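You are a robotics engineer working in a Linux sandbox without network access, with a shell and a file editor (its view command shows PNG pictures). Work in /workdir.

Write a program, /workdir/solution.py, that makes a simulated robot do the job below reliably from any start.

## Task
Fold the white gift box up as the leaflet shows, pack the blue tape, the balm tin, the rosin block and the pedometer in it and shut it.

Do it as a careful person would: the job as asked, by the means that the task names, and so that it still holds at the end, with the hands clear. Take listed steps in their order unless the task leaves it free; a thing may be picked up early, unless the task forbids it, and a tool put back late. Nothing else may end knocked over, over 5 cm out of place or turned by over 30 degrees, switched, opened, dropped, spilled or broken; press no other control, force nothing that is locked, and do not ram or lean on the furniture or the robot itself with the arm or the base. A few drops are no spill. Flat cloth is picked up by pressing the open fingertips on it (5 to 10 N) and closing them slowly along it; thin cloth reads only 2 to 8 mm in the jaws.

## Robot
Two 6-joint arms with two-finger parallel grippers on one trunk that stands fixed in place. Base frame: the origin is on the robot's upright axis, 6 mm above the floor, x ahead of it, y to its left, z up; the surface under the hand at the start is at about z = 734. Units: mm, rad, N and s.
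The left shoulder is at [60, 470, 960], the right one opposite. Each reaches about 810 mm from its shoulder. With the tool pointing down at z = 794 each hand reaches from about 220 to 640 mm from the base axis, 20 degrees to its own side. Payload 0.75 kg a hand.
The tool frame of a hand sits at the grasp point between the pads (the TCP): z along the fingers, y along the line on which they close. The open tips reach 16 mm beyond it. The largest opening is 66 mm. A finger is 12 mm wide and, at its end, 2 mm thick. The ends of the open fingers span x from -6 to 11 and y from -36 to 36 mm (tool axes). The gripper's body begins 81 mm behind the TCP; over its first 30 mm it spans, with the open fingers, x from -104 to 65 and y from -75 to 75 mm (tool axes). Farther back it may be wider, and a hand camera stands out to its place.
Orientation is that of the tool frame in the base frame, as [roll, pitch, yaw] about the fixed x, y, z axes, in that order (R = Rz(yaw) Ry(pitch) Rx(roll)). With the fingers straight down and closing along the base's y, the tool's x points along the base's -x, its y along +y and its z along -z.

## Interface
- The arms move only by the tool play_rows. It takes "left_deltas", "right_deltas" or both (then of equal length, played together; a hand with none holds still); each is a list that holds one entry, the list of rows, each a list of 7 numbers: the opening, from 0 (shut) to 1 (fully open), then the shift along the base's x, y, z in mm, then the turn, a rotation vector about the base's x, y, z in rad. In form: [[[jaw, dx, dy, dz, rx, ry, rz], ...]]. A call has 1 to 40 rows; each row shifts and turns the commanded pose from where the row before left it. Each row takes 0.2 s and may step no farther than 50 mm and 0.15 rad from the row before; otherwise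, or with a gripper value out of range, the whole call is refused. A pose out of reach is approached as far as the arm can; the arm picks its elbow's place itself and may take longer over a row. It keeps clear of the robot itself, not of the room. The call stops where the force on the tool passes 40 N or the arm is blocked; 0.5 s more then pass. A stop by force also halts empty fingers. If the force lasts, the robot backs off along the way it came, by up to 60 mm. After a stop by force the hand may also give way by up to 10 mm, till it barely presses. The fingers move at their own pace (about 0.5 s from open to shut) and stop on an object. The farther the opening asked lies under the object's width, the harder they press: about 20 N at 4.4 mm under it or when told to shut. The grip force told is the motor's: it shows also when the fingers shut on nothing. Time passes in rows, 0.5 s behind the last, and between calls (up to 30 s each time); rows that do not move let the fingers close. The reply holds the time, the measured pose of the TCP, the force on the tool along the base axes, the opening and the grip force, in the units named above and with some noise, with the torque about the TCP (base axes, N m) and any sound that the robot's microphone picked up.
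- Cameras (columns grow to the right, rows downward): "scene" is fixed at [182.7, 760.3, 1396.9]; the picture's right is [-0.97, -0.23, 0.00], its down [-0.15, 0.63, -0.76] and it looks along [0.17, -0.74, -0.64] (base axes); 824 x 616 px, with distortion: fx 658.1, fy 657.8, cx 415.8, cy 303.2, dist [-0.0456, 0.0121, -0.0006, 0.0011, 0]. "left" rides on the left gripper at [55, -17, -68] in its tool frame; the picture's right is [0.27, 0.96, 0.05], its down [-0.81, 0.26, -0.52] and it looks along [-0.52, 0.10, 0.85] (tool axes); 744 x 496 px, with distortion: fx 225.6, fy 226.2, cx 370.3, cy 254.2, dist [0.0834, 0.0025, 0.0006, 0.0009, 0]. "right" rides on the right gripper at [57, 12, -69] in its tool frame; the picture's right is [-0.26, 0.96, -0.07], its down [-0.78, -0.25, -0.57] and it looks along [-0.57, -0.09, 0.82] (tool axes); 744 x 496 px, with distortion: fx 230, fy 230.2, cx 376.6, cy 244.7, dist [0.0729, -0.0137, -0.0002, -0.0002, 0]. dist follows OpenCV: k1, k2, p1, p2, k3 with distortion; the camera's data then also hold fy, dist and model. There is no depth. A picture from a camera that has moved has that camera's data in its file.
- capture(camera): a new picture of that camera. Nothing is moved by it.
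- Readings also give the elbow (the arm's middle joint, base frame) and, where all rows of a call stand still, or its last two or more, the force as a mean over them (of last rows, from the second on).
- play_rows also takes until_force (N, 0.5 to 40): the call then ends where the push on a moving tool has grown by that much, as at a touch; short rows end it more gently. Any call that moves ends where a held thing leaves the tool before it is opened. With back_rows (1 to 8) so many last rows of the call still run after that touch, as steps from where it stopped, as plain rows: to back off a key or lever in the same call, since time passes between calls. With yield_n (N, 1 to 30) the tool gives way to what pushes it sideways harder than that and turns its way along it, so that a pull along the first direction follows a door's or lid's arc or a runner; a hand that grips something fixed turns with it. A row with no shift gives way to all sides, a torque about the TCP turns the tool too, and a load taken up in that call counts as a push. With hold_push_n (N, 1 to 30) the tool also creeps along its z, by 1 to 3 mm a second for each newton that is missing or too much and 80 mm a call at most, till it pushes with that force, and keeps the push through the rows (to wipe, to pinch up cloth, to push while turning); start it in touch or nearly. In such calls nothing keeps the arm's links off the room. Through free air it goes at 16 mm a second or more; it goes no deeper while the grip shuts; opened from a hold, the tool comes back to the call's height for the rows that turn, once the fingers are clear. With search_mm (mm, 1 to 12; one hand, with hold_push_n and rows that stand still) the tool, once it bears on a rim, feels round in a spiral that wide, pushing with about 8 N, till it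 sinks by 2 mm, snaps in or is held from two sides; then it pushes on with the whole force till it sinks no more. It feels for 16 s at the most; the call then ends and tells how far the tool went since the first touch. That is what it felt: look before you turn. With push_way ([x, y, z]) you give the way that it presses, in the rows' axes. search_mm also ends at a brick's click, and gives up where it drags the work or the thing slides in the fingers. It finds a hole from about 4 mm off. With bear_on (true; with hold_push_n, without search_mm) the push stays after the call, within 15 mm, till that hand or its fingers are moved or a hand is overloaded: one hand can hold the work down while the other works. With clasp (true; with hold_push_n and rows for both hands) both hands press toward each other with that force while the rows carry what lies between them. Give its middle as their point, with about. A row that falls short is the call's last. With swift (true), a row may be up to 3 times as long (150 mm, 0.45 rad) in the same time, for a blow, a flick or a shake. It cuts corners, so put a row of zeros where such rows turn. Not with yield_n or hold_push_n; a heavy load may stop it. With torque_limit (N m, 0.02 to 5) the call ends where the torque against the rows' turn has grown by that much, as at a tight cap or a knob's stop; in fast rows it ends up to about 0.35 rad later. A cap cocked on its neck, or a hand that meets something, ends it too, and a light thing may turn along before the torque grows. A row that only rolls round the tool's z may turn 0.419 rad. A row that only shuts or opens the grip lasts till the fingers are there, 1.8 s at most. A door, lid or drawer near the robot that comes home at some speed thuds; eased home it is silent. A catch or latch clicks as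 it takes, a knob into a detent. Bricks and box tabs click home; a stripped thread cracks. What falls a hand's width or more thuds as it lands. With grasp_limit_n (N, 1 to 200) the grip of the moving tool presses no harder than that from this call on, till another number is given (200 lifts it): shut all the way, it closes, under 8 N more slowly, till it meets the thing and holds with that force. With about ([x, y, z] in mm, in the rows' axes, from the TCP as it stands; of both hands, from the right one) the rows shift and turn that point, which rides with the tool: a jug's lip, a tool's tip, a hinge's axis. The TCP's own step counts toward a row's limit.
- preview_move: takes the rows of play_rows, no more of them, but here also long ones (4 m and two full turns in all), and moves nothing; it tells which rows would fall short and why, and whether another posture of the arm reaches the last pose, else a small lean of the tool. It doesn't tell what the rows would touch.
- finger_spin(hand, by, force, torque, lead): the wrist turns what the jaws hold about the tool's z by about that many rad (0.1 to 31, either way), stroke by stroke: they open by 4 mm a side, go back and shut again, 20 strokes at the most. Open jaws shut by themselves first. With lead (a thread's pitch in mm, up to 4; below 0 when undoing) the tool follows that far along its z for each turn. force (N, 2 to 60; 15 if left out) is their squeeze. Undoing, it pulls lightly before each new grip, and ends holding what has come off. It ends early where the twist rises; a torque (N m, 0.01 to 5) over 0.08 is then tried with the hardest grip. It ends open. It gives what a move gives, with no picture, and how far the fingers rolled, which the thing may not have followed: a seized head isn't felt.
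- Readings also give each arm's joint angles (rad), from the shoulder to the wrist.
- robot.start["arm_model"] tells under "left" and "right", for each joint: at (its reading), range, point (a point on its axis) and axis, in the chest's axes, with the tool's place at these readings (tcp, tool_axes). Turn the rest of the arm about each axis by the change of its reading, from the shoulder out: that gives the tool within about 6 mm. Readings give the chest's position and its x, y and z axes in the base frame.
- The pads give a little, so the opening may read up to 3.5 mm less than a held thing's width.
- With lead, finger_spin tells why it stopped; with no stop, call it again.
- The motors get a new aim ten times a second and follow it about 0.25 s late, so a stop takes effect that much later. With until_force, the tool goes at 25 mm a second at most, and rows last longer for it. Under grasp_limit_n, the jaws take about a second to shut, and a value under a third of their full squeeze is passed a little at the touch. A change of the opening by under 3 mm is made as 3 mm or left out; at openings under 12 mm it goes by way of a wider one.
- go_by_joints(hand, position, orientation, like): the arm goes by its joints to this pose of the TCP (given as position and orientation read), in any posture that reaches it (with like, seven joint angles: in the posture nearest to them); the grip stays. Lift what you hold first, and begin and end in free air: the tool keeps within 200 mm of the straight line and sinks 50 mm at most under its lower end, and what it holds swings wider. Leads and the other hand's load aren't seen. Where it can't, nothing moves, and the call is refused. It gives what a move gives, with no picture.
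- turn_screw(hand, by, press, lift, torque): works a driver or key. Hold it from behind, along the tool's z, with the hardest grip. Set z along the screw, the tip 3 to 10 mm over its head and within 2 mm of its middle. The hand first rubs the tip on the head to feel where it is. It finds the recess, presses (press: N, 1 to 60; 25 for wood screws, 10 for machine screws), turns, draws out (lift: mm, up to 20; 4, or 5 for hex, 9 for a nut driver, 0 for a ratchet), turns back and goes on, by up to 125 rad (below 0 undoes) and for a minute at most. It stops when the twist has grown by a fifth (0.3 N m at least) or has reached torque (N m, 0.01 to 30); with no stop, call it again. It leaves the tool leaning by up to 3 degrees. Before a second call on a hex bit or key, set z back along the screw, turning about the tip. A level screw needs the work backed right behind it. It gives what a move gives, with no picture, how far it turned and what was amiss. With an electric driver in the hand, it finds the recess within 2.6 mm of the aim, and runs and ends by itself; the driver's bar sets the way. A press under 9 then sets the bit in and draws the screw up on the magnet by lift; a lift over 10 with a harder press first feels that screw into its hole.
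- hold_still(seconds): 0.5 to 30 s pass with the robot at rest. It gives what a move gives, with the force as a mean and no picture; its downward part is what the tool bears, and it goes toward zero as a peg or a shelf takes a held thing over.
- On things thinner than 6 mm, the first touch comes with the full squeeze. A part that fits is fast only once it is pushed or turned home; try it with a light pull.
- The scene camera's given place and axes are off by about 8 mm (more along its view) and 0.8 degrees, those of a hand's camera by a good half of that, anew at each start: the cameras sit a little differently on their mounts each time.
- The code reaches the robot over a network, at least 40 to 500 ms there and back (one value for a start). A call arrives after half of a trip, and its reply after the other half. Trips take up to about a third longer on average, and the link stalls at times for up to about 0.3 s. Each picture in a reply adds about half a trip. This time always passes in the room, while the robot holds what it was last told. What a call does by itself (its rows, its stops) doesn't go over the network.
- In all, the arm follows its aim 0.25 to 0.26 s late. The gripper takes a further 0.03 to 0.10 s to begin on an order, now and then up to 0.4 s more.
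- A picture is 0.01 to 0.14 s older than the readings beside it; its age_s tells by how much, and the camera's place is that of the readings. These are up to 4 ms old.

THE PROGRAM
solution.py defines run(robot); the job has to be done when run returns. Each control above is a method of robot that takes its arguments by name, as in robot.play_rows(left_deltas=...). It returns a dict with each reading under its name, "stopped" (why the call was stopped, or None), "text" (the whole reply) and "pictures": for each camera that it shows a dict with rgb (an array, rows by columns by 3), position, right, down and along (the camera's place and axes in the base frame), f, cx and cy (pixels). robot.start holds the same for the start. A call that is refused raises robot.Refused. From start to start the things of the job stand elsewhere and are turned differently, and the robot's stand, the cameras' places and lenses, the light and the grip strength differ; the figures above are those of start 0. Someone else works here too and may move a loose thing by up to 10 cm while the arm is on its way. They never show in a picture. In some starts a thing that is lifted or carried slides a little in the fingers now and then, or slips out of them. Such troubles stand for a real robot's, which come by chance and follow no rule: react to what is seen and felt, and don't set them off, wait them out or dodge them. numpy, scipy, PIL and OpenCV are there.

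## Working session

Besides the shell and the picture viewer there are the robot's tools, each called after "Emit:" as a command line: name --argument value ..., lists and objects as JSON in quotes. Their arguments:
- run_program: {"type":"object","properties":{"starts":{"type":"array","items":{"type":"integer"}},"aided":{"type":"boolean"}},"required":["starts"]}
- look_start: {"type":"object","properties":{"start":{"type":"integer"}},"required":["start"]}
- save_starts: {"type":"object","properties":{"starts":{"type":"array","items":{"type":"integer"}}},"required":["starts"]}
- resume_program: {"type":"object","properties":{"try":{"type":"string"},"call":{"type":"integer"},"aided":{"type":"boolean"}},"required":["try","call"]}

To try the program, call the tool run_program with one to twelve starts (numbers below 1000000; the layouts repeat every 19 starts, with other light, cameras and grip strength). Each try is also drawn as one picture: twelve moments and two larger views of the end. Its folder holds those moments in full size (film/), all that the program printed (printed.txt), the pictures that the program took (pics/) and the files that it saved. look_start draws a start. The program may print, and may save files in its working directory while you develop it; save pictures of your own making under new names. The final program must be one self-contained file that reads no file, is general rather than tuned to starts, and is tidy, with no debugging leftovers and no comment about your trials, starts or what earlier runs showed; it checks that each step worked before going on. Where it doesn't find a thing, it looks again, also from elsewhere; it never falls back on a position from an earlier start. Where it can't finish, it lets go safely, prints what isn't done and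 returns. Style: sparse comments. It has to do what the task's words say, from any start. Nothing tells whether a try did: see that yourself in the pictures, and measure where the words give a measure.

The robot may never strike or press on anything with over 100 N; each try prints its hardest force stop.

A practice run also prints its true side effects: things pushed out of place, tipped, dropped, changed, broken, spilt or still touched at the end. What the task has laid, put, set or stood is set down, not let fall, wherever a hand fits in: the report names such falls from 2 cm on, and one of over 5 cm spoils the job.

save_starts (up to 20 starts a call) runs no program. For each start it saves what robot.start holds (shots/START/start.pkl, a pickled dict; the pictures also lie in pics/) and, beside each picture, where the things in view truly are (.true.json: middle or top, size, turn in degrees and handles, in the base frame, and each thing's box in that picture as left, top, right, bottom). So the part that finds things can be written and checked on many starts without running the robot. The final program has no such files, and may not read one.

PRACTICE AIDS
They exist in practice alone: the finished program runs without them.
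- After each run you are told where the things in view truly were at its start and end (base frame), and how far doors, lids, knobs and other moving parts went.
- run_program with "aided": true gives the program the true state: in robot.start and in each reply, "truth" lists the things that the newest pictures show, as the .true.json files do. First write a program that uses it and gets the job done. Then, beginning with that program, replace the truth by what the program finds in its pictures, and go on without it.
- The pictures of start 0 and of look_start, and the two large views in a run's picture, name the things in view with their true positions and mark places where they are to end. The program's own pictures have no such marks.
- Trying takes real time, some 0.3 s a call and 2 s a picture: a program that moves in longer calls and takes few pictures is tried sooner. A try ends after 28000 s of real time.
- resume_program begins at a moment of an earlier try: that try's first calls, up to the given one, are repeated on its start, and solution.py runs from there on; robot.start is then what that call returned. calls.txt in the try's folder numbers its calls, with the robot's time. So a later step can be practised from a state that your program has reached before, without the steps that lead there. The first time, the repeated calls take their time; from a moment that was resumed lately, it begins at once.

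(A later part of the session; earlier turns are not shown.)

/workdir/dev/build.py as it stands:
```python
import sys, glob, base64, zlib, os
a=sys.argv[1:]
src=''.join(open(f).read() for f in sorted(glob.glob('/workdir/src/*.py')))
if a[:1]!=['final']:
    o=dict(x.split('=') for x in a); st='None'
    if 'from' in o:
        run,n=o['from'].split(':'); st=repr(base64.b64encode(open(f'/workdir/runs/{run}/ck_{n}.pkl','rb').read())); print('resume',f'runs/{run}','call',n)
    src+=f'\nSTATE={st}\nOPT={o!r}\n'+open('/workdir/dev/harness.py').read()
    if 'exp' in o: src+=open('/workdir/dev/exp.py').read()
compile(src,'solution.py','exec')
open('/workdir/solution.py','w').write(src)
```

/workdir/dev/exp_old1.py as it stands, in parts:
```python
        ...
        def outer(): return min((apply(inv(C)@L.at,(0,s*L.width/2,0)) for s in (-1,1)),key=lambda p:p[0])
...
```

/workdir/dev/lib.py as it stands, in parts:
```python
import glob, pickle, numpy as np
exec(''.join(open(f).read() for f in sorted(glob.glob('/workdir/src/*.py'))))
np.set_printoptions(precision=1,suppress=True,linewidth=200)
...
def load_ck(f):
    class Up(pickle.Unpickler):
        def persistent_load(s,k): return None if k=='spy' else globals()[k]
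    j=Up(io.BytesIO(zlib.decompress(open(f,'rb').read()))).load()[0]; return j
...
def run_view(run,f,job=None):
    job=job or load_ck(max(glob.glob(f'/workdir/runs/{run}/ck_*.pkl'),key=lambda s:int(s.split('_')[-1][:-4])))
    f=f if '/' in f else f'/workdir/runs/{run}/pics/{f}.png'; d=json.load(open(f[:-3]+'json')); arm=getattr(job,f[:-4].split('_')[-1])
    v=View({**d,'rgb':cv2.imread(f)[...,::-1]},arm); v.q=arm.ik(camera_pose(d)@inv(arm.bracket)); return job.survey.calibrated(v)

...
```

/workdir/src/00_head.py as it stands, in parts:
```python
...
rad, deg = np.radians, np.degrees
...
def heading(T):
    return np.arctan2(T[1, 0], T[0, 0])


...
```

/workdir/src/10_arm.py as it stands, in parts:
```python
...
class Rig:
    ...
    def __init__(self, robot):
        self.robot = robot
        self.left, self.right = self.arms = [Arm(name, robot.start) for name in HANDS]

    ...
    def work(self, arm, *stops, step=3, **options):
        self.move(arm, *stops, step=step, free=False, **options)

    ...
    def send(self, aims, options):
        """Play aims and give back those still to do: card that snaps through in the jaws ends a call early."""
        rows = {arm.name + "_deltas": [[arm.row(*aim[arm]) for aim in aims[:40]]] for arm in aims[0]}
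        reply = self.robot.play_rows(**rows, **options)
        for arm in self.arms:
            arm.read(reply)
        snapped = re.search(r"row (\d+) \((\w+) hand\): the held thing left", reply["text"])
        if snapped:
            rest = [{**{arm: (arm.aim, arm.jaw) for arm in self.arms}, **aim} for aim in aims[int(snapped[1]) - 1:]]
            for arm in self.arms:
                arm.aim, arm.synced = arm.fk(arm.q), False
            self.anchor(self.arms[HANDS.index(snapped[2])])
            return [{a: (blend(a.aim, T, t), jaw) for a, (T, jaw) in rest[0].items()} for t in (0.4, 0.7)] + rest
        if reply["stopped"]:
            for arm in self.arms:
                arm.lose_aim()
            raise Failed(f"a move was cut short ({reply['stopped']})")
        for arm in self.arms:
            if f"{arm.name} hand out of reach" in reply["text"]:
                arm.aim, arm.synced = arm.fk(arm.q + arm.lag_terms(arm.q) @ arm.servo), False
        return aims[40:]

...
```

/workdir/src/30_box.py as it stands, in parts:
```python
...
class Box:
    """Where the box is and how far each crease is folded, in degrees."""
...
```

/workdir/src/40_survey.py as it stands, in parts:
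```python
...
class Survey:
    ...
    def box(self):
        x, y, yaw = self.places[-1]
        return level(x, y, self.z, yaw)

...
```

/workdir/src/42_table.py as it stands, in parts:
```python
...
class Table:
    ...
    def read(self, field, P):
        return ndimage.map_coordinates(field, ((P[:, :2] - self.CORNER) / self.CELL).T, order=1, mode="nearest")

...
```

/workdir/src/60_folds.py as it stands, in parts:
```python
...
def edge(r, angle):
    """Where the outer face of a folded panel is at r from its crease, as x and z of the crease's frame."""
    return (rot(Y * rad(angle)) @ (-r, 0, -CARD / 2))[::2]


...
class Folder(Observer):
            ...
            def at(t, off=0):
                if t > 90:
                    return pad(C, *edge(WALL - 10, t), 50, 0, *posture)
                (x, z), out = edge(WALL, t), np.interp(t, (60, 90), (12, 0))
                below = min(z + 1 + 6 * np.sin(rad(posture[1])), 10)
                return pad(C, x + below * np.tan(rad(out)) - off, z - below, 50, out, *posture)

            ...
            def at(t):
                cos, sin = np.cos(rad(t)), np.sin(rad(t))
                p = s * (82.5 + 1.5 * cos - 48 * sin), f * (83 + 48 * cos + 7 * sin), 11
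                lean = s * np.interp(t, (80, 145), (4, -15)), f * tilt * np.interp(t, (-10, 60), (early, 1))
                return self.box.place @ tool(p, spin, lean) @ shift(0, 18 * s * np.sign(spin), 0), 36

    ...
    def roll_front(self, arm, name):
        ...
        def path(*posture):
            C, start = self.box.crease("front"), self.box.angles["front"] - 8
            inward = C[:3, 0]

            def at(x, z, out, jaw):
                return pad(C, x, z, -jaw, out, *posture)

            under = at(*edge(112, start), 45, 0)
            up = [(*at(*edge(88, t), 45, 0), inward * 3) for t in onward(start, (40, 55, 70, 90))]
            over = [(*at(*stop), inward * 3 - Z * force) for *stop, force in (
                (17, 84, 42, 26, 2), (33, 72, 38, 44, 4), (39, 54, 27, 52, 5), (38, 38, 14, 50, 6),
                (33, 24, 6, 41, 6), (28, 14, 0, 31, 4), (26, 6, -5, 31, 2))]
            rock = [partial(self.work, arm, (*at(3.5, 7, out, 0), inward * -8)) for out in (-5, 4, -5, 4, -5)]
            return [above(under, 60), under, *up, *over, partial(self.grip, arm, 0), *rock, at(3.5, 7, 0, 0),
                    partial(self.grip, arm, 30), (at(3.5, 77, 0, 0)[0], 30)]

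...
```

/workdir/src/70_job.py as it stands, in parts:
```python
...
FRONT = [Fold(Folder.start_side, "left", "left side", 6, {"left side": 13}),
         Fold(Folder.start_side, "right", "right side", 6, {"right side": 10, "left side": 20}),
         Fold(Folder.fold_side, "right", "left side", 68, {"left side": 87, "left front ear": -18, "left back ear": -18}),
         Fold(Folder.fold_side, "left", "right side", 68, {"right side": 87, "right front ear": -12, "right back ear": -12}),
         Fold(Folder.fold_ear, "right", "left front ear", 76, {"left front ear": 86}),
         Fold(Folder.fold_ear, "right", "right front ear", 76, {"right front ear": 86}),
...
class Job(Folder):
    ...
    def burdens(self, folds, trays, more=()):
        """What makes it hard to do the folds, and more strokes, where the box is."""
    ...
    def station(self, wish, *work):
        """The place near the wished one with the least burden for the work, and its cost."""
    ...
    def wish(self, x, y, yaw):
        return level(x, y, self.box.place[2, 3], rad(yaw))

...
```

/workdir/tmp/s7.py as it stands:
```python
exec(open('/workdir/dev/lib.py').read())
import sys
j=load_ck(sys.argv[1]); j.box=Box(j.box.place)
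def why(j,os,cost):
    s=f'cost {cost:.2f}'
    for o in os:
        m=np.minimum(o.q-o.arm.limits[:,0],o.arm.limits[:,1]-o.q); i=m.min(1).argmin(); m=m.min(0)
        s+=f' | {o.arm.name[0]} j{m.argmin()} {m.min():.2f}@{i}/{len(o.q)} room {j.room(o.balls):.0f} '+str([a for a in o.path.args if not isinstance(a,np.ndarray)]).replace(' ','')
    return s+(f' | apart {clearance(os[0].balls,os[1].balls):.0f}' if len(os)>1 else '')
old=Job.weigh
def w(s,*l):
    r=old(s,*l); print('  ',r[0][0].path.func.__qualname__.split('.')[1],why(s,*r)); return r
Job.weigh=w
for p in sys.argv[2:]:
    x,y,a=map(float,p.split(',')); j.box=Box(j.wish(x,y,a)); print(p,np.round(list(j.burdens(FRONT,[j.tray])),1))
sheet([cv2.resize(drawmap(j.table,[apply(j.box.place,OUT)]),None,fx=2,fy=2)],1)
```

```bash
cd /workdir && for s in 21 23 33; do sed -n '/===== roll_front/,/ see /p' runs/070_start$s/log.txt | grep -B1 -A1 'stopped in' | sed 's/ l([^ ]* / /' | cut -c1-150; done; grep -h 'stopped in' runs/070*/log.txt runs/068*/log.txt | grep '\[' | sed 's/.*hand)//' | cut -c1-40 | sort | uniq -c;  sed -n '/===== roll_front/,/ see /p' runs/068_start20/log.txt | tail -1
```

```text
#449         r(2,-72,13.0)e(2,4,6)w31F(-1,1,-4)9
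#449    [ stopped in row 27 (right hand): the held thing left the tool; the commanded pose is now the measured one ]
#451         r(2,-72,11.9)e(2,4,5)w30F(-0,2,-4)9
#362         r(2,-73,13.6)e(2,3,6)w31F(1,1,-5)12
#362    [ stopped in row 27 (right hand): the held thing left the tool; the commanded pose is now the measured one ]
#364         r(2,-72,12.0)e(2,4,5)w31F(0,1,-4)25
#366         r(4,-73,10.7)e(4,3,3)w30F(-0,2,-4)19
#366    [ stopped in row 28 (right hand): the held thing left the tool; the commanded pose is now the measured one ]
#368         r(1,-73,8.4)e(1,3,1)w30F(0,3,-3)22
      5 : the force on the tool passed its limit
      7 : the held thing left the tool; the comm
#414 see (358,70,12) Ls=90 Rs=90 Lf=90 Rf=90 Lb=-23 Rb=-12 F=90 T=78 I=101 | err [ 3.6 -0.7] 0.1 Lf-4 Rf-4 T+4 I-4 q 498 189 536
```

```bash
cd /workdir && dev/p <<'E'
sub('src/60_folds.py','(17, 84, 42, 26, 2), (33, 72, 38, 44, 4), (39, 54, 27, 52, 5),','(15, 85, 42, 46, 2), (33, 72, 38, 58, 4), (39, 54, 27, 56, 5),',
'''            rock = [partial(self.work, arm, (*at(3.5, 7, out, 0), inward * -8)) for out in (-5, 4, -5, 4, -5)]
''','',
'''            under = at(*edge(112''','''            def rock():
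                clicks = self.clicks
                for out in (-5, 4) * 5:
                    if self.clicks < clicks + 2:
                        self.work(arm, (*at(3.5, 9, out, 0), inward * -8))

            under = at(*edge(112''',
'*rock, at(3.5, 7, 0, 0)','rock, at(3.5, 9, 0, 0)')
sub('src/10_arm.py','        self.robot = robot\n','        self.robot, self.clicks = robot, 0\n',
'        snapped = re.search','        self.clicks += reply["text"].count("click")\n        snapped = re.search')
E
grep -n '>>\|=====' runs/070_start25/log.txt | cut -c1-150 | head -70
```

```text
3:#41 ===== touch cost 0.00 | l j1 0.50 room 51 [0,0,0,(0,0)]
5:#51 ===== touch cost 0.06 | r j1 0.23 room 37 [0,-50,0,(20,50)]
8:#73 >> [372,60,11 c9.9]
10:#73 >> [372,60,11 c9.9]
14:#77 ===== holds cost 0.03 | l j4 0.49 room 52 [(0,160),0,(0,0)] | r j1 0.25 room 37 [(40,-110),0,(20,50)] | apart 95
27:#95 ===== holds cost 0.00 | l j2 0.29 room 70 [(0,280),0,(0,0)] | r j1 0.34 room 89 [(0,-160),0,(0,0)] | apart 270
43:#145 ===== touch cost 0.00 | l j1 0.32 room 89 [0,0,0,(0,0)]
46:#155 ===== touch cost 0.00 | r j1 0.22 room 89 [0,-110,0,(0,0)]
52:#173 >> [376,56,12 c3.2]
54:#173 ===== start_side cost 2.53 | l j1 0.07 room -1 [90,0] | r j1 0.34 room 18 [(-89,0),0,(20,0)] | apart 28
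72:#197 >> [371,58,10 c1.2]
74:#197 ===== holds cost 0.00 | l j4 0.48 room 86 [(0,160),0,(0,0)] | r j1 0.34 room 89 [(-40,-110),0,(0,0)] | apart 84
87:#215 ===== start_side cost 0.50 | r j4 0.30 room 10 [90,-25] | l j1 0.13 room 32 [(89,0),0,(0,0)] | apart 23
107:#241 >> [376,54,11 c1.4]
109:#241 ===== holds cost 0.00 | l j2 0.31 room 74 [(0,280),0,(0,0)] | r j1 0.34 room 86 [(-40,-110),0,(0,0)] | apart 210
123:#260 ===== fold_side cost 0.72 | r j4 0.20 room 15 [-90,-40,-25] | l j1 0.36 room 70 [(20,40),90,(0,0)] | apart 16
137:#283 >> [377,64,11 c6.4]
139:#283 ===== holds cost 0.00 | l j4 0.49 room 89 [(0,160),0,(0,0)] | r j1 0.32 room 89 [(0,-160),0,(0,0)] | apart 133
154:#303 >> [377,61,12 c6.1]
156:#303 ===== fold_side cost 5.31 | l j4 0.28 room -9 [-90,-40,-25] | r j1 0.19 room 73 [(-20,-40),0,(20,50)] | apart 17
157:#303 >> !#303 no room!
160:#308 ===== start_side cost 1.53 | r j1 0.15 room 60 [90,-15] | l j5 0.27 room 12 [(89,0),-135,(20,-50)] | apart -2
167:#315 >> !#315 the box has moved!
174:#326 >> [370,80,9 c5.5]
176:#326 ===== holds cost 0.00 | l j4 0.37 room 89 [(0,220),0,(0,0)] | r j1 0.30 room 89 [(0,-160),0,(0,0)] | apart 196
190:#345 >> [366,132,8 c2.1]
192:#345 ===== holds cost 0.00 | l j4 0.40 room 89 [(0,160),0,(0,0)] | r j1 0.19 room 89 [(0,-160),0,(0,0)] | apart 89
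205:#363 ===== fold_side cost 0.38 | l j4 0.28 room 12 [-90,-30,-25] | r j1 0.15 room 52 [(0,-20),135,(35,0)] | apart 27
220:#385 >> [392,95,9 c0.6]
222:#385 ===== holds cost 0.00 | l j4 0.39 room 83 [(0,160),0,(0,0)] | r j1 0.21 room 89 [(0,-160),0,(0,0)] | apart 109
237:#405 ===== fold_ear cost 0.17 | r j1 0.12 room 43 [-90,35,0] | l j1 0.43 room 75 [(0,40),0,(0,0)] | apart 17
249:#423 >> [395,62,9 c0.6]
251:#423 ===== holds cost 0.00 | l j4 0.49 room 79 [(0,160),0,(0,0)] | r j1 0.23 room 89 [(0,-160),0,(0,0)] | apart 115
265:#442 ===== fold_ear cost 0.33 | r j1 0.09 room 24 [90,35,1] | l j1 0.40 room 61 [(0,20),0,(20,-50)] | apart 19
279:#462 ===== straighten_side cost 0.09 | l j1 0.37 room 21 [-90,-15,-25] | r j1 0.24 room 75 [(-20,-20),-135,(20,0)] | apart 15
291:#482 ===== start_front cost 0.24 | l j1 0.20 room 17 [(82.5,50,25),90,(20,0)] | r j1 0.33 room 71 [(0,-103),-45,(20,50)] | apart 35
308:#506 ===== roll_front cost 0.46 | r j1 0.09 room 42 [-90,0] | l j4 0.47 room 71 [(0,60),0,(20,-50)] | apart 22
332:#533 >> [410,45,12 c3.6]
334:#533 ===== pinches cost 0.00 | r j1 0.16 room 82 [0,0]
344:#551 ===== fold_ear cost 0.56 | l j5 0.11 room 21 [90,25,0] | r j1 0.21 room 66 [(0,-20),0,(20,0)] | apart 15
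357:#572 ===== fold_ear cost 1.10 | l j4 0.04 room 16 [90,25,1] | r j1 0.21 room 71 [(0,-40),-135,(20,-50)] | apart 6
370:#593 >> [409,31,14 c2.1]
372:#593 ===== raise_lid cost 2.18 | r j1 0.42 room 43 [-20,-90,-25] | l j2 0.33 room 48 [35,90,15] | apart 48
393:#621 >> [390,15,20 c0.6]
395:#621 ===== pinches cost 0.00 | r j1 0.24 room 95 [0,0]
405:#640 ===== bend cost 0.04 | l j4 0.20 room 59 [180,28] | r j1 0.26 room 70 [(0,-30),-90,(20,-50)] | apart 93
421:#663 ===== bend cost 0.42 | l j2 0.08 room 24 [0,147] | r j1 0.14 room 89 [(0,-30),0,(0,0)] | apart 83
439:#688 ===== bend cost 0.92 | l j4 0.03 room 76 [180,105] | r j1 0.14 room 89 [(0,-30),-45,(0,0)] | apart 25
466:#721 ===== transfers cost 0.38 | r j1 0.14 room 34 [90,25,180]
484:#744 ===== transfers cost 0.03 | r j1 0.25 room 36 [0,-15,0]
500:#766 ===== transfers cost 0.03 | r j1 0.22 room 78 [0,-15,0]
515:#788 ===== transfers cost 0.00 | r j1 0.28 room 96 [90,0,0]
531:#808 ===== closings cost 0.97 | l j2 0.05 room 29 [0,15] | r j1 0.37 room 58 [0,0,48] | apart 109
565:#868 >> DONE
```

```bash
cd /workdir && cat > tmp/s15.py <<'E'
import sys,time
exec(open('/workdir/dev/lib.py').read().replace("open(f).read() for","open(f).read().replace('outer((3, 1)','outer(%s') for"%sys.argv[1]))
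for run in sys.argv[2:]:
    j=load_ck(min(glob.glob(f'/workdir/runs/{run}/ck_*.pkl'),key=lambda s:int(s.split('_')[-1][:-4])))
    t0=time.process_time(); T,c=j.station(j.wish(382,90,8),FRONT,[j.tray]); j.box=Box(T)
    print(run,T[:2,3],deg(heading(T)).round(),round(c,1),np.array(list(j.burdens(FRONT,[j.tray]))),round(time.process_time()-t0))
E
(python3 tmp/s15.py '(3,1)' 070_start{25,26,21,22,23} > tmp/o1 &  python3 tmp/s15.py '(7,3,1)' 070_start{25,26,21,22,23} > tmp/o2; wait); cat tmp/o1 tmp/o2; python3 tmp/s7.py runs/070_start25/ck_168.pkl 366,132,8 372,60,11 2>&1 | tail -22 | cut -c1-170
```

```text
070_start25 [372.  60.] 11.0 9.9 [1.1 0.  1.4 0.3 1.3 4.7 0.  0.2 0.2 0.4] 16
070_start26 [382.  80.] 8.0 2.7 [0.  0.  0.2 0.1 0.9 0.2 0.  0.5 0.2 0.6] 11
070_start21 [382. 100.] 8.0 3.7 [0.  0.  0.1 0.1 1.2 0.2 0.1 0.7 0.2 1.2] 9
070_start22 [392. 100.] 5.0 4.0 [0.  0.2 0.5 0.1 0.8 0.2 0.1 0.5 0.2 1.4] 13
070_start23 [382.  80.] 8.0 4.0 [1.4 0.  0.3 0.1 0.9 0.2 0.  0.2 0.2 0.7] 9
070_start25 [372.  60.] 11.0 9.9 [1.1 0.  1.4 0.3 1.3 4.7 0.  0.2 0.2 0.4] 16
070_start26 [382.  80.] 8.0 2.7 [0.  0.  0.2 0.1 0.9 0.2 0.  0.5 0.2 0.6] 11
070_start21 [382. 100.] 8.0 3.7 [0.  0.  0.1 0.1 1.2 0.2 0.1 0.7 0.2 1.2] 9
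070_start22 [392. 100.] 5.0 4.0 [0.  0.2 0.5 0.1 0.8 0.2 0.1 0.5 0.2 1.4] 13
070_start23 [382.  80.] 8.0 4.0 [1.4 0.  0.3 0.1 0.9 0.2 0.  0.2 0.2 0.7] 9
   start_side cost 4.56 | l j1 0.25@1/15 room -8 [90,0] | r j1 0.14@1/2 room 14 [(-89,0),-90,(20,0)] | apart 45
   start_side cost 1.52 | r j1 0.22@1/15 room 3 [-90,-25] | l j1 0.32@1/2 room 21 [(89,0),0,(0,0)] | apart 28
   fold_side cost 3.53 | r j4 0.08@1/21 room -4 [-90,-40,-25] | l j1 0.52@1/2 room 86 [(20,40),90,(0,0)] | apart 14
   fold_side cost 0.61 | l j1 0.37@1/21 room 18 [-90,-40,-25] | r j1 0.13@1/2 room 71 [(-20,-40),-90,(20,0)] | apart 32
   fold_ear cost 0.34 | r j1 0.08@13/19 room 22 [-90,35,0] | l j1 0.55@1/2 room 89 [(0,40),0,(0,0)] | apart 20
   fold_ear cost 1.11 | r j1 0.00@1/19 room 30 [90,35,1] | l j4 0.40@1/2 room 73 [(0,20),0,(20,-50)] | apart 20
   start_front cost 0.09 | l j1 0.32@6/12 room 41 [(82.5,50,25),90,(20,-15)] | r j1 0.21@1/2 room 44 [(0,-103),-45,(35,50)] | apart 32
   roll_front cost 13.46 | r j4 -0.05@8/16 room 32 [-90,24] | l j4 0.34@1/2 room 73 [(0,60),0,(20,-50)] | apart 18
366,132,8 [ 1.3  0.   4.6  1.5  3.5  0.6  0.3  1.1  0.1 13.5]
   start_side cost 1.45 | l j1 0.05@1/15 room 5 [90,0] | r j1 0.15@1/2 room 25 [(-89,0),0,(0,0)] | apart 36
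   start_side cost 0.32 | r j4 0.32@1/15 room 12 [-90,-25] | l j1 0.15@1/2 room 30 [(89,0),0,(0,0)] | apart 26
   fold_side cost 1.22 | r j4 0.19@0/21 room 8 [-90,-40,-25] | l j1 0.39@1/2 room 74 [(20,40),90,(0,0)] | apart 15
   fold_side cost 4.62 | l j4 0.24@14/21 room -8 [90,-30,-25] | r j1 0.33@1/2 room 71 [(-20,-40),45,(20,0)] | apart 14
   fold_ear cost 0.03 | r j1 0.21@13/19 room 35 [-90,25,0] | l j4 0.19@1/2 room 66 [(0,40),0,(20,0)] | apart 16
   fold_ear cost 0.19 | r j1 0.10@1/19 room 39 [-90,25,1] | l j4 0.48@1/2 room 73 [(0,40),0,(20,-50)] | apart 24
   start_front cost 0.24 | l j1 0.29@6/12 room 34 [(82.5,50,25),90,(20,0)] | r j1 0.34@1/2 room 50 [(0,-103),0,(35,50)] | apart 17
   roll_front cost 0.40 | r j1 0.10@13/16 room 42 [-90,0] | l j4 0.44@1/2 room 73 [(0,60),0,(20,-50)] | apart 21
372,60,11 [1.2 0.  1.4 0.3 1.2 4.6 0.  0.2 0.2 0.4]
```

```bash
cd /workdir && dev/p <<'E'
sub('src/70_job.py','outer((3, 1)','outer((6, 3, 1)')
E
ls runs/070_start25/ck_[23]*; cat > tmp/s16.py <<'E'
import sys,time
exec(open('/workdir/dev/lib.py').read())
for n,i in ((168,0),(192,1),(235,2),(277,3),(379,4)):
    f=min(glob.glob('/workdir/runs/070_start25/ck_*.pkl'),key=lambda s:abs(n-int(s.split('_')[-1][:-4]))); j=load_ck(f)
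    t0=time.process_time(); T,c=j.station(j.box.place,FRONT[i:i+1],[j.tray]); print(f[-10:],j.box.place[:2,3],T[:2,3],deg(heading(T)).round(),round(c,1),round(time.process_time()-t0))
E
python3 tmp/s16.py; cat dev/mock.py | head -40
```

```text
runs/070_start25/ck_236.pkl
runs/070_start25/ck_277.pkl
runs/070_start25/ck_303.pkl
runs/070_start25/ck_321.pkl
runs/070_start25/ck_380.pkl
ck_168.pkl [372.6  65.1] [362.6  65.1] 6.0 0.8 1
ck_192.pkl [375.  65.] [375.  55.] 9.0 1.3 1
ck_236.pkl [371.1  56.8] [371.1  56.8] 9.0 2.7 1
ck_277.pkl [377.6  53. ] [377.6 113. ] 11.0 5.7 1
ck_380.pkl [367.6 131.5] [377.6 131.5] 9.0 0.8 1
"""dry run of the planning on a kinematic robot: mock.py START... (layouts from truth; table maps from tmp/tables/S.pkl if there)"""
import os; os.environ['OMP_NUM_THREADS']=os.environ['OPENBLAS_NUM_THREADS']='1'
import pickle, numpy as np, sys, io, contextlib, glob, multiprocessing as mp, zlib
def one(s):
    os.makedirs(f'/workdir/tmp/mock/{s}',exist_ok=True); os.chdir(f'/workdir/tmp/mock/{s}')
    G={'__name__':'sol','MOCK':1,'STATE':None,'OPT':{},'S':s}
    exec(open('/workdir/dev/lib.py').read(),G); exec(open('/workdir/dev/harness.py').read(),G)
    o=io.StringIO()
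    with contextlib.redirect_stdout(o): exec('''
tr=truth(S); at=lambda n,z:level(*tr[n]['centre'][:2],z,rad(tr[n]['yaw'])); z=tr['white gift box']['centre'][2]
class Robot:
    Refused=RuntimeError; start=start(S)
    def rep(s,**k):
        r=dict(s.start)
        for a in JOB[0].arms:
            T=a.fk(a.goal)@shift(0,0,-16); r[a.name+'_position']=T[:3,3].tolist(); r[a.name+'_orientation']=Rotation.from_matrix(T[:3,:3]).as_euler('xyz').tolist(); r[a.name+'_width']=max(a.jaw,2,HELD[0]*(a.name=='right'))
        return r
    play_rows=go_by_joints=capture=hold_still=rep
HELD=[0]; Survey.sound=True
def find_blank(j): j.survey.new_place(at('white gift box',z)); j.survey.z=z; j.survey.misses=np.zeros(1); j.adopt_survey()
def map_table(j):
    j.calibrate_arms()
    for a in j.arms: list(j.overviews(a))
    j.table=table_of(S); j.things,j.tray=j.table.leaflet,j.table.tray
    for g in j.goods: g.on=inv(j.tray)@at(g.name,z+2.5)
def find_goods(j,goods,*places):
    next(j.views_of(places[0]))
    for g in goods:
        if g.on is not None: g.place=j.tray@g.on
@wrap(Job,'transfer')
def _(old,j,g,o):
    HELD[0]=g.width; old(j,g,o); HELD[0]=0; g.on=None; g.place=shift(*o.stops[2][0][:2,3],z)
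Observer.find_blank,Observer.map_table,Observer.find_goods=find_blank,map_table,find_goods
Observer.look=Observer.picture=Observer.touch=lambda *a:1; Observer.sight_blank=lambda *a:1; Observer.find_tray=lambda j:next(j.views_of(j.tray)); Good.find=lambda g,*a:g.place
run(Robot())''',G)
    return f'{s}: {o.getvalue().strip()} calls {G["JOB"][0].robot.n}'
with mp.Pool(2,maxtasksperchild=1) as p:
    for r in p.imap(one,map(int,sys.argv[1:])): print(r,flush=True)
```

```bash
cd /workdir && dev/p <<'E'
sub('src/70_job.py','''        for steps in np.multiply.outer((6, 3, 1), [0 * X, X, Y, Z, -X, -Y, -Z]):
            while least > 0.9 and''','''        straight, slanted = np.array([0 * X, X, Y, Z, -X, -Y, -Z]), np.array([*product((0, 1, -1), repeat=3)])
        for steps, enough in ((3 * straight, 0.9), (straight, 0.9), (slanted * (1, 4, 1), 3 + len(work[0]) / 5)):
            while least > enough and''')
E
python3 tmp/s16.py; sed -i "s/'outer((3, 1)'/'XXXX'/" tmp/s15.py; python3 tmp/s15.py 1 070_start25
```

```text
ck_168.pkl [372.6  65.1] [362.6  65.1] 6.0 0.8 1
ck_192.pkl [375.  65.] [375.  55.] 9.0 1.3 1
ck_236.pkl [371.1  56.8] [371.1  56.8] 9.0 2.7 1
ck_277.pkl [377.6  53. ] [357.6 153. ] 5.0 2.7 4
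ck_380.pkl [367.6 131.5] [377.6 131.5] 9.0 0.8 1
070_start25 [372.  60.] 11.0 9.9 [1.1 0.  1.4 0.3 1.3 4.7 0.  0.2 0.2 0.4] 18
```

```bash
cd /workdir && python3 dev/mock.py 6 15 2>&1 | cut -c1-700 && python3 dev/build.py
```

```text
6: [372,60,11 c10.0] [372,60,11 c10.0] holds [362,60,5 c0.9] holds start [372,60,8 c1.4] holds start [382,60,14 c2.2] fold(2.4) [362,130,5 c2.4] holds fold fold fold start [372,70,5 c1.4] holds roll [410,45,12 c3.6] pinch fold fold [410,45,15 c2.1] raise(2.1) [390,45,23 c1.2] pinch bend bend bend trans trans trans trans [420,15,14 c0.8] pinch closi DONE calls 492
15: [352,120,-1 c42.5] [382,90,8 c2.8] pinch holds(26.4) holds start start fold fold fold fold start roll [430,45,9 c3.0] pinch fold fold [430,45,12 c2.0] raise(2.1) [420,45,23 c1.5] pinch bend bend bend trans(1.5) trans trans trans [420,145,23 c0.2] pinch pinch closi DONE calls 453
```

Emit:
run_program --starts '[39,40,41,42,44,46,48,49,50,53,54,56]' --aided true

```text
start 39: the program ran to its end; ended at 1935 s after 735 calls; force stops 0; side effects: none; picture: runs/072_start39/film.png
truly, at the start (base frame, mm): white gift box middle [350.0, 127.0, 751.0], turned -18.0 degrees; blue tape middle [276.0, -252.0, 764.0], turned 101.0 degrees; white gift box inside top [350.0, 129.0, 753.0], turned -18.0 degrees; balm tin middle [327.0, -346.0, 764.0], turned 119.0 degrees; rosin block middle [229.0, -326.0, 764.0], turned 129.0 degrees; pedometer middle [250.0, -395.0, 763.0], turned 13.0 degrees; white gift box inner wall middle [299.0, -30.0, 751.0], turned to 0.0 degrees (shut 90.0, open 0.0); white gift box wall top middle [307.0, -4.0, 751.0], turned to -0.0 degrees (shut 90.0, open 0.0); white gift box front wall middle [316.0, 22.0, 751.0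], turned to -0.0 degrees (shut 90.0, open 0.0); white gift box left front ear middle [215.0, 53.0, 751.0], turned to -0.0 degrees (shut 90.0, open 0.0); white gift box right front ear middle [415.0, -12.0, 751.0], turned to -0.0 degrees (shut 90.0, open 0.0); white gift box left side middle [249.0, 160.0, 751.0], turned to 0.0 degrees (shut 90.0, open 0.0); white gift box right side middle [450.0, 95.0, 751.0], turned to 0.0 degrees (shut 90.0, open 0.0); gift goods tray middle [273.0, -331.0, 755.0], turned 131.0 degrees; white gift box back wall middle [384.0, 233.0, 751.0], turned to -0.0 degrees (shut 90.0, open 0.0); white gift box left back ear middle [283.0, 265.0, 751.0], turned to 0.0 degrees (shut 90.0, open 0.0)
truly, at the end (base frame, mm): white gift box inside top [409.0, 13.0, 753.0], turned 23.0 degrees; gift goods tray middle [273.0, -331.0, 755.0], turned 131.0 degrees; white gift box back wall middle [375.0, 92.0, 775.0], turned to 87.5 degrees (shut 90.0, open 0.0); white gift box right back ear middle [427.0, 110.0, 775.0], turned to 89.4 degrees (shut 90.0, open 0.0); white gift box wall top middle [442.0, -66.0, 800.0], turned to 80.4 degrees (shut 90.0, open 0.0); white gift box front wall middle [443.0, -69.0, 775.0], turned to 89.5 degrees (shut 90.0, open 0.0); white gift box inner wall middle [440.0, -62.0, 777.0], turned to 98.6 degrees (shut 90.0, open 0.0); white gift box lid flap middle [438.0, -58.0, 773.0], turned to 84.9 degrees (shut 90.0, open 0.0); white gift box lid middle [407.0, 18.0, 796.0], turned to 94.8 degrees (shut 90.0, open 0.0); white gift box left side middle [334.0, -20.0, 775.0], turned to 90.6 degrees (shut 90.0, open 0.0); white gift box left lid wing middle [337.0, -14.0, 777.0], turned to 89.8 degrees (shut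 90.0, open 0.0); white gift box right lid wing middle [479.0, 46.0, 777.0], turned to 87.8 degrees (shut 90.0, open 0.0); white gift box right side middle [485.0, 43.0, 775.0], turned to 89.6 degrees (shut 90.0, open 0.0)
truly, parts that move: white gift box inner wall turns from 90 (shut) to 0 (open) degrees: 0 at the start, 0 to 111.3 on the way, 98.6 at the end; white gift box wall top turns from 90 (shut) to 0 (open) degrees: -0 at the start, -0.1 to 97.4 on the way, 80.4 at the end; white gift box front wall turns from 90 (shut) to 0 (open) degrees: -0 at the start, -0 to 90.5 on the way, 89.5 at the end; white gift box left front ear turns from 90 (shut) to 0 (open) degrees: -0 at the start, -35.4 to 147.1 on the way, 89.6 at the end; white gift box right front ear turns from 90 (shut) to 0 (open) degrees: -0 at the start, -26.6 to 150.7 on the way, 89.6 at the end; white gift box left side turns from 90 (shut) to 0 (open) degrees: 0 at the start, 0 to 148.3 on the way, 90.6 at the end; white gift box right side turns from 90 (shut) to 0 (open) degrees: 0 at the start, 0 to 145.7 on the way, 89.6 at the end; white gift box back wall turns from 90 (shut) to 0 (open) degrees: -0 at the start, -2 to 90.5 on the way, 87.5 at the end
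[382,90,8 c2.4] [382,90,8 c2.4] holds start start start fold(1.8) fold fold fold strai strai start roll [420,35,6 c2.9] pinch fold fold [422,24,9 c2.1] raise(2.2) [420,35,23 c1.5] pinch bend bend bend trans trans trans trans closi DONE

start 40: the program ran to its end; ended at 1959 s after 667 calls; force stops 1, the hardest at 46 N; side effects: none; picture: runs/072_start40/film.png
truly, at the start (base frame, mm): white gift box middle [428.0, 101.0, 739.0], turned -5.0 degrees; blue tape middle [452.0, -277.0, 751.0], turned -48.0 degrees; white gift box inside top [428.0, 103.0, 740.0], turned -5.0 degrees; balm tin middle [427.0, -180.0, 751.0], turned -120.0 degrees; rosin block middle [375.0, -264.0, 751.0], turned 20.0 degrees; pedometer middle [502.0, -205.0, 750.0], turned 110.0 degrees; gift goods tray middle [439.0, -228.0, 742.0], turned -24.0 degrees; white gift box left side middle [323.0, 110.0, 739.0], turned to 0.0 degrees (shut 90.0, open 0.0); white gift box left front ear middle [314.0, -2.0, 739.0], turned to -0.0 degrees (shut 90.0, open 0.0); white gift box left back ear middle [332.0, 220.0, 739.0], turned to 0.0 degrees (shut 90.0, open 0.0); white gift box front wall middle [419.0, -9.0, 739.0], turned to -0.0 degrees (shut 90.0, open 0.0); white gift box inner wall middle [414.0, -63.0, 739.0], turned to 0.0 degrees (shut 90.0, open 0.0); white gift box wall top middle [417.0, -37.0, 739.0], turned to -0.0 degrees (shut 90.0, open 0.0); white gift box back wall middle [437.0, 212.0, 739.0], turned to -0.0 degrees (shut 90.0, open 0.0); white gift box right side middle [533.0, 93.0, 739.0], turned to 0.0 degrees (shut 90.0, open 0.0); white gift box right front ear middle [524.0, -19.0, 739.0], turned to -0.0 degrees (shut 90.0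, open 0.0)
truly, at the end (base frame, mm): white gift box middle [380.0, 29.0, 739.0], turned 23.0 degrees; blue tape middle [455.0, -276.0, 751.0], turned -48.0 degrees; white gift box inside top [379.0, 30.0, 740.0], turned 23.0 degrees; balm tin middle [453.0, -180.0, 765.0], turned -64.0 degrees; rosin block middle [400.0, 78.0, 750.0], turned 112.0 degrees; pedometer middle [510.0, -194.0, 750.0], turned 96.0 degrees; white gift box lid flap middle [281.0, 268.0, 870.0], turned to 70.3 degrees (shut 90.0, open 0.0); white gift box right lid wing middle [379.0, 234.0, 822.0], turned to 88.4 degrees (shut 90.0, open 0.0); white gift box lid middle [304.0, 211.0, 805.0], turned to 11.2 degrees (shut 90.0, open 0.0); white gift box left lid wing middle [236.0, 174.0, 822.0], turned to 88.5 degrees (shut 90.0, open 0.0); white gift box wall top middle [412.0, -48.0, 787.0], turned to 79.7 degrees (shut 90.0, open 0.0); white gift box right back ear middle [399.0, 128.0, 763.0], turned to 88.3 degrees (shut 90.0, open 0.0); gift goods tray middle [442.0, -227.0, 742.0], turned -24.0 degrees; white gift box front wall middle [413.0, -51.0, 763.0], turned to 89.5 degrees (shut 90.0, open 0.0); white gift box inner wall middle [410.0, -45.0, 764.0], turned to 99.3 degrees (shut 90.0, open 0.0); white gift box back wall middle [338.0, 129.0, 749.0], turned to 23.8 degrees (shut 90.0, open 0.0)
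truly, parts that move: white gift box left side turns from 90 (shut) to 0 (open) degrees: 0 at the start, 0 to 148.4 on the way, 90.3 at the end; white gift box left front ear turns from 90 (shut) to 0 (open) degrees: -0 at the start, -35.6 to 145.1 on the way, 89.6 at the end; white gift box left back ear turns from 90 (shut) to 0 (open) degrees: 0 at the start, -35.5 to 146.2 on the way, 85.9 at the end; white gift box front wall turns from 90 (shut) to 0 (open) degrees: -0 at the start, -0 to 90.5 on the way, 89.5 at the end; white gift box inner wall turns from 90 (shut) to 0 (open) degrees: 0 at the start, 0 to 107.5 on the way, 99.3 at the end; white gift box wall top turns from 90 (shut) to 0 (open) degrees: -0 at the start, -0.1 to 97.1 on the way, 79.7 at the end; white gift box back wall turns from 90 (shut) to 0 (open) degrees: -0 at the start, -2.1 to 90.5 on the way, 23.8 at the end; white gift box right side turns from 90 (shut) to 0 (open) degrees: 0 at the start, 0 to 144.6 on the way, 88.7 at the end
[382,100,8 c3.5] [382,80,11 c2.8] holds holds start start fold fold fold fold strai strai start roll [430,35,6 c3.1] pinch fold fold [426,25,9 c2.2] raise(2.3) [390,45,23 c1.2] pinch bend bend bend trans trans !#627 the balm tin has slipped! trans !#647 a move was cut short (stopped in row 4 (right hand): the force on the tool ! FAIL #667 pack:1920>check_packed:1902>find_goods:1319 Failed('the balm tin was not found')

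start 41: the program ran to its end; ended at 2098 s after 817 calls; force stops 0; side effects: none; picture: runs/072_start41/film.png
truly, at the start (base frame, mm): white gift box middle [457.0, 99.0, 750.0], turned 6.0 degrees; blue tape middle [340.0, -245.0, 762.0], turned -157.0 degrees; white gift box inside top [456.0, 101.0, 751.0], turned 6.0 degrees; balm tin middle [411.0, -301.0, 762.0], turned 75.0 degrees; rosin block middle [397.0, -165.0, 762.0], turned -104.0 degrees; pedometer middle [458.0, -224.0, 761.0], turned 87.0 degrees; gift goods tray middle [405.0, -239.0, 753.0], turned -23.0 degrees; white gift box inner wall middle [473.0, -65.0, 750.0], turned to 0.0 degrees (shut 90.0, open 0.0); white gift box left side middle [351.0, 89.0, 750.0], turned to 0.0 degrees (shut 90.0, open 0.0); white gift box wall top middle [471.0, -38.0, 750.0], turned to -0.0 degrees (shut 90.0, open 0.0); white gift box left front ear middle [363.0, -23.0, 750.0], turned to -0.0 degrees (shut 90.0, open 0.0); white gift box left back ear middle [340.0, 198.0, 750.0], turned to 0.0 degrees (shut 90.0, open 0.0); white gift box front wall middle [468.0, -11.0, 750.0], turned to -0.0 degrees (shut 90.0, open 0.0); white gift box back wall middle [445.0, 210.0, 750.0], turned to -0.0 degrees (shut 90.0, open 0.0); white gift box right front ear middle [573.0, -2.0, 750.0], turned to -0.0 degrees (shut 90.0, open 0.0); white gift box left lid wing middle [339.0, 308.0, 750.0], turned to 0.0 degrees (shut 90.0, open 0.0)
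truly, at the end (base frame, mm): white gift box inside top [425.0, 48.0, 751.0], turned 18.0 degrees; gift goods tray middle [404.0, -243.0, 753.0], turned -22.0 degrees; white gift box back wall middle [398.0, 130.0, 774.0], turned to 87.5 degrees (shut 90.0, open 0.0); white gift box right back ear middle [451.0, 143.0, 774.0], turned to 89.5 degrees (shut 90.0, open 0.0); white gift box lid middle [423.0, 53.0, 794.0], turned to 94.8 degrees (shut 90.0, open 0.0); white gift box wall top middle [452.0, -33.0, 798.0], turned to 78.3 degrees (shut 90.0, open 0.0); white gift box left lid wing middle [351.0, 27.0, 776.0], turned to 88.8 degrees (shut 90.0, open 0.0); white gift box left side middle [348.0, 21.0, 774.0], turned to 89.9 degrees (shut 90.0, open 0.0); white gift box right lid wing middle [498.0, 75.0, 776.0], turned to 88.5 degrees (shut 90.0, open 0.0); white gift box right side middle [503.0, 72.0, 774.0], turned to 89.6 degrees (shut 90.0, open 0.0); white gift box front wall middle [453.0, -36.0, 774.0], turned to 89.5 degrees (shut 90.0, open 0.0); white gift box inner wall middle [451.0, -29.0, 775.0], turned to 100.6 degrees (shut 90.0, open 0.0)
truly, parts that move: white gift box inner wall turns from 90 (shut) to 0 (open) degrees: 0 at the start, 0 to 111.5 on the way, 100.6 at the end; white gift box left side turns from 90 (shut) to 0 (open) degrees: 0 at the start, 0 to 147.4 on the way, 89.9 at the end; white gift box wall top turns from 90 (shut) to 0 (open) degrees: -0 at the start, -0.1 to 97.3 on the way, 78.3 at the end; white gift box left front ear turns from 90 (shut) to 0 (open) degrees: -0 at the start, -31.1 to 147.5 on the way, 89.6 at the end; white gift box left back ear turns from 90 (shut) to 0 (open) degrees: 0 at the start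, -31 to 147.9 on the way, 89.4 at the end; white gift box front wall turns from 90 (shut) to 0 (open) degrees: -0 at the start, -0 to 90.5 on the way, 89.5 at the end; white gift box back wall turns from 90 (shut) to 0 (open) degrees: -0 at the start, -2 to 90.5 on the way, 87.5 at the end; white gift box right front ear turns from 90 (shut) to 0 (open) degrees: -0 at the start, -27.9 to 148.1 on the way, 89.6 at the end
[392,90,8 c3.2] [392,90,8 c2.5] holds start start fold fold [409,111,8 c0.9] holds fold [411,111,-0 c0.4] holds fold strai strai start [402,73,9 c0.8] holds holds roll [420,35,6 c2.9] pinch fold fold [423,28,9 c2.1] raise(2.2) [400,35,20 c1.5] pinch bend [426,32,28 c0.5] pinch bend [431,56,19 c0.8] pinch bend [396,49,27 c0.7] pinch trans trans trans trans [428,45,18 c0.6] pinch closi DONE

start 42: the program ran to its end; ended at 2030 s after 817 calls; force stops 3, the hardest at 54 N; side effects: none; picture: runs/072_start42/film.png
truly, at the start (base frame, mm): white gift box middle [361.0, 107.0, 737.0], turned 7.0 degrees; blue tape middle [298.0, -297.0, 749.0], turned 178.0 degrees; white gift box inside top [361.0, 109.0, 738.0], turned 7.0 degrees; balm tin middle [317.0, -191.0, 749.0], turned -71.0 degrees; rosin block middle [387.0, -213.0, 749.0], turned -107.0 degrees; pedometer middle [402.0, -285.0, 748.0], turned -56.0 degrees; gift goods tray middle [357.0, -249.0, 740.0], turned -97.0 degrees; white gift box left front ear middle [270.0, -18.0, 737.0], turned to -0.0 degrees (shut 90.0, open 0.0); white gift box front wall middle [375.0, -3.0, 737.0], turned to -0.0 degrees (shut 90.0, open 0.0); white gift box left side middle [256.0, 94.0, 737.0], turned to 0.0 degrees (shut 90.0, open 0.0); white gift box wall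 top middle [378.0, -30.0, 737.0], turned to -0.0 degrees (shut 90.0, open 0.0); white gift box inner wall middle [382.0, -57.0, 737.0], turned to 0.0 degrees (shut 90.0, open 0.0); white gift box right front ear middle [480.0, 9.0, 737.0], turned to -0.0 degrees (shut 90.0, open 0.0); white gift box left back ear middle [242.0, 203.0, 737.0], turned to 0.0 degrees (shut 90.0, open 0.0); white gift box right side middle [466.0, 120.0, 737.0], turned to 0.0 degrees (shut 90.0, open 0.0); white gift box back wall middle [347.0, 217.0, 737.0], turned to -0.0 degrees (shut 90.0, open 0.0)
truly, at the end (base frame, mm): white gift box middle [428.0, 10.0, 737.0], turned 10.0 degrees; white gift box wall top middle [442.0, -72.0, 785.0], turned to 79.0 degrees (shut 90.0, open 0.0); white gift box left front ear middle [391.0, -81.0, 761.0], turned to 89.6 degrees (shut 90.0, open 0.0); white gift box lid flap middle [441.0, -64.0, 768.0], turned to 87.9 degrees (shut 90.0, open 0.0); white gift box inner wall middle [442.0, -68.0, 762.0], turned to 100.0 degrees (shut 90.0, open 0.0); white gift box front wall middle [443.0, -75.0, 761.0], turned to 89.5 degrees (shut 90.0, open 0.0); white gift box lid middle [427.0, 18.0, 786.0], turned to 91.5 degrees (shut 90.0, open 0.0); white gift box left lid wing middle [351.0, 1.0, 768.0], turned to 88.1 degrees (shut 90.0, open 0.0); white gift box left side middle [348.0, -3.0, 761.0], turned to 89.5 degrees (shut 90.0, open 0.0); white gift box right front ear middle [494.0, -63.0, 761.0], turned to 89.6 degrees (shut 90.0, open 0.0); white gift box right back ear middle [468.0, 102.0, 761.0], turned to 89.4 degrees (shut 90.0, open 0.0); white gift box back wall middle [413.0, 97.0, 761.0], turned to 87.2 degrees (shut 90.0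, open 0.0); gift goods tray middle [360.0, -254.0, 740.0], turned -97.0 degrees; white gift box right lid wing middle [504.0, 27.0, 768.0], turned to 88.4 degrees (shut 90.0, open 0.0); white gift box right side middle [509.0, 24.0, 761.0], turned to 89.5 degrees (shut 90.0, open 0.0); gift box leaflet middle [671.0, 163.0, 868.0], turned -107.0 degrees
truly, parts that move: white gift box left front ear turns from 90 (shut) to 0 (open) degrees: -0 at the start, -36.5 to 147.6 on the way, 89.6 at the end; white gift box front wall turns from 90 (shut) to 0 (open) degrees: -0 at the start, -0 to 90.5 on the way, 89.5 at the end; white gift box left side turns from 90 (shut) to 0 (open) degrees: 0 at the start, 0 to 148.6 on the way, 89.5 at the end; white gift box wall top turns from 90 (shut) to 0 (open) degrees: -0 at the start, -0.1 to 97.3 on the way, 79 at the end; white gift box inner wall turns from 90 (shut) to 0 (open) degrees: 0 at the start, 0 to 109.7 on the way, 100 at the end; white gift box right front ear turns from 90 (shut) to 0 (open) degrees: -0 at the start, -23.5 to 147 on the way, 89.6 at the end; white gift box left back ear turns from 90 (shut) to 0 (open) degrees: 0 at the start, -36.4 to 149.3 on the way, 89.6 at the end; white gift box right side turns from 90 (shut) to 0 (open) degrees: 0 at the start, 0 to 144.6 on the way, 89.5 at the end
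[372,60,11 c4.3] [372,60,11 c4.3] holds start [367,63,8 c1.5] start [371,61,10 c1.8] holds [368,62,10 c1.8] fold fold fold [391,65,11 c0.8] holds fold strai strai start roll [400,45,6 c3.5] pinch fold fold [402,36,12 c2.3] raise(2.4) [390,45,23 c0.9] pinch bend bend bend trans trans trans trans [407,28,12 c0.6] pinch closi closi !#753 a move was cut short (stopped in row 5 (left hand): the force on the tool p! closi !#780 a move was cut short (stopped in row 5 (left hand): the force on the tool p! closi !#807 a move was cut short (stopped in row 5 (left hand): the force on the tool p! FAIL #817 shut:1932 Failed('the lid would not stay shut')

start 44: the program ran to its end; ended at 2045 s after 763 calls; force stops 0; side effects: none; picture: runs/072_start44/film.png
truly, at the start (base frame, mm): white gift box middle [305.0, 100.0, 741.0], turned -35.0 degrees; blue tape middle [375.0, -230.0, 753.0], turned -106.0 degrees; white gift box inside top [306.0, 101.0, 742.0], turned -35.0 degrees; balm tin middle [310.0, -219.0, 753.0], turned 64.0 degrees; rosin block middle [281.0, -302.0, 753.0], turned -12.0 degrees; pedometer middle [359.0, -314.0, 752.0], turned 123.0 degrees; white gift box front wall middle [241.0, 9.0, 741.0], turned to -0.0 degrees (shut 90.0, open 0.0); white gift box right front ear middle [327.0, -53.0, 741.0], turned to -0.0 degrees (shut 90.0, open 0.0); white gift box wall top middle [226.0, -13.0, 741.0], turned to -0.0 degrees (shut 90.0, open 0.0); white gift box inner wall middle [210.0, -35.0, 741.0], turned to 0.0 degrees (shut 90.0, open 0.0); white gift box right side middle [391.0, 39.0, 741.0], turned to 0.0 degrees (shut 90.0, open 0.0); white gift box left front ear middle [154.0, 69.0, 741.0], turned to -0.0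 degrees (shut 90.0, open 0.0); white gift box left side middle [219.0, 161.0, 741.0], turned to 0.0 degrees (shut 90.0, open 0.0); white gift box right back ear middle [455.0, 130.0, 741.0], turned to 0.0 degrees (shut 90.0, open 0.0); white gift box back wall middle [369.0, 191.0, 741.0], turned to -0.0 degrees (shut 90.0, open 0.0); gift goods tray middle [335.0, -274.0, 744.0], turned 165.0 degrees
truly, at the end (base frame, mm): white gift box inside top [392.0, 15.0, 742.0], turned 18.0 degrees; gift goods tray middle [335.0, -275.0, 744.0], turned 165.0 degrees; white gift box back wall middle [365.0, 97.0, 765.0], turned to 87.5 degrees (shut 90.0, open 0.0); white gift box right back ear middle [418.0, 110.0, 765.0], turned to 89.4 degrees (shut 90.0, open 0.0); white gift box wall top middle [419.0, -66.0, 789.0], turned to 79.5 degrees (shut 90.0, open 0.0); white gift box front wall middle [420.0, -69.0, 765.0], turned to 89.5 degrees (shut 90.0, open 0.0); white gift box inner wall middle [418.0, -62.0, 766.0], turned to 99.5 degrees (shut 90.0, open 0.0); white gift box lid flap middle [416.0, -58.0, 763.0], turned to 84.9 degrees (shut 90.0, open 0.0); white gift box lid middle [390.0, 20.0, 785.0], turned to 94.8 degrees (shut 90.0, open 0.0); white gift box right lid wing middle [465.0, 42.0, 767.0], turned to 88.2 degrees (shut 90.0, open 0.0); white gift box left side middle [315.0, -12.0, 765.0], turned to 90.1 degrees (shut 90.0, open 0.0); white gift box right front ear middle [468.0, -49.0, 765.0], turned to 89.6 degrees (shut 90.0, open 0.0); white gift box left lid wing middle [318.0, -6.0, 767.0], turned to 89.3 degrees (shut 90.0, open 0.0); white gift box right side middle [470.0, 39.0, 765.0], turned to 89.8 degrees (shut 90.0, open 0.0)
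truly, parts that move: white gift box front wall turns from 90 (shut) to 0 (open) degrees: -0 at the start, -0 to 90.6 on the way, 89.5 at the end; white gift box right front ear turns from 90 (shut) to 0 (open) degrees: -0 at the start, -27.9 to 148.8 on the way, 89.6 at the end; white gift box wall top turns from 90 (shut) to 0 (open) degrees: -0 at the start, -0.1 to 97.5 on the way, 79.5 at the end; white gift box inner wall turns from 90 (shut) to 0 (open) degrees: 0 at the start, 0 to 111.3 on the way, 99.5 at the end; white gift box right side turns from 90 (shut) to 0 (open) degrees: 0 at the start, 0 to 146.5 on the way, 89.8 at the end; white gift box left front ear turns from 90 (shut) to 0 (open) degrees: -0 at the start, -50.2 to 146.1 on the way, 89.6 at the end; white gift box left side turns from 90 (shut) to 0 (open) degrees: 0 at the start, 0 to 152.1 on the way, 90.1 at the end; white gift box right back ear turns from 90 (shut) to 0 (open) degrees: 0 at the start, -27.9 to 153.8 on the way, 89.4 at the end
[372,60,11 c9.3] [372,60,11 c9.3] holds holds [371,54,10 c1.8] holds start [373,54,9 c1.0] holds start [371,57,9 c2.0] fold(1.6) [360,128,6 c1.7] holds fold [384,122,9 c0.6] holds fold [391,93,-0 c0.4] holds fold strai start roll [400,55,9 c3.4] pinch fold fold [398,40,14 c2.2] raise(2.2) [410,35,20 c1.2] pinch bend bend bend trans trans trans trans closi DONE

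start 46: the program ran to its end; ended at 1756 s after 686 calls; force stops 0; side effects: gift rosin was dropped, not set down; rosin block was let fall 6 cm into its place; picture: runs/072_start46/film.png
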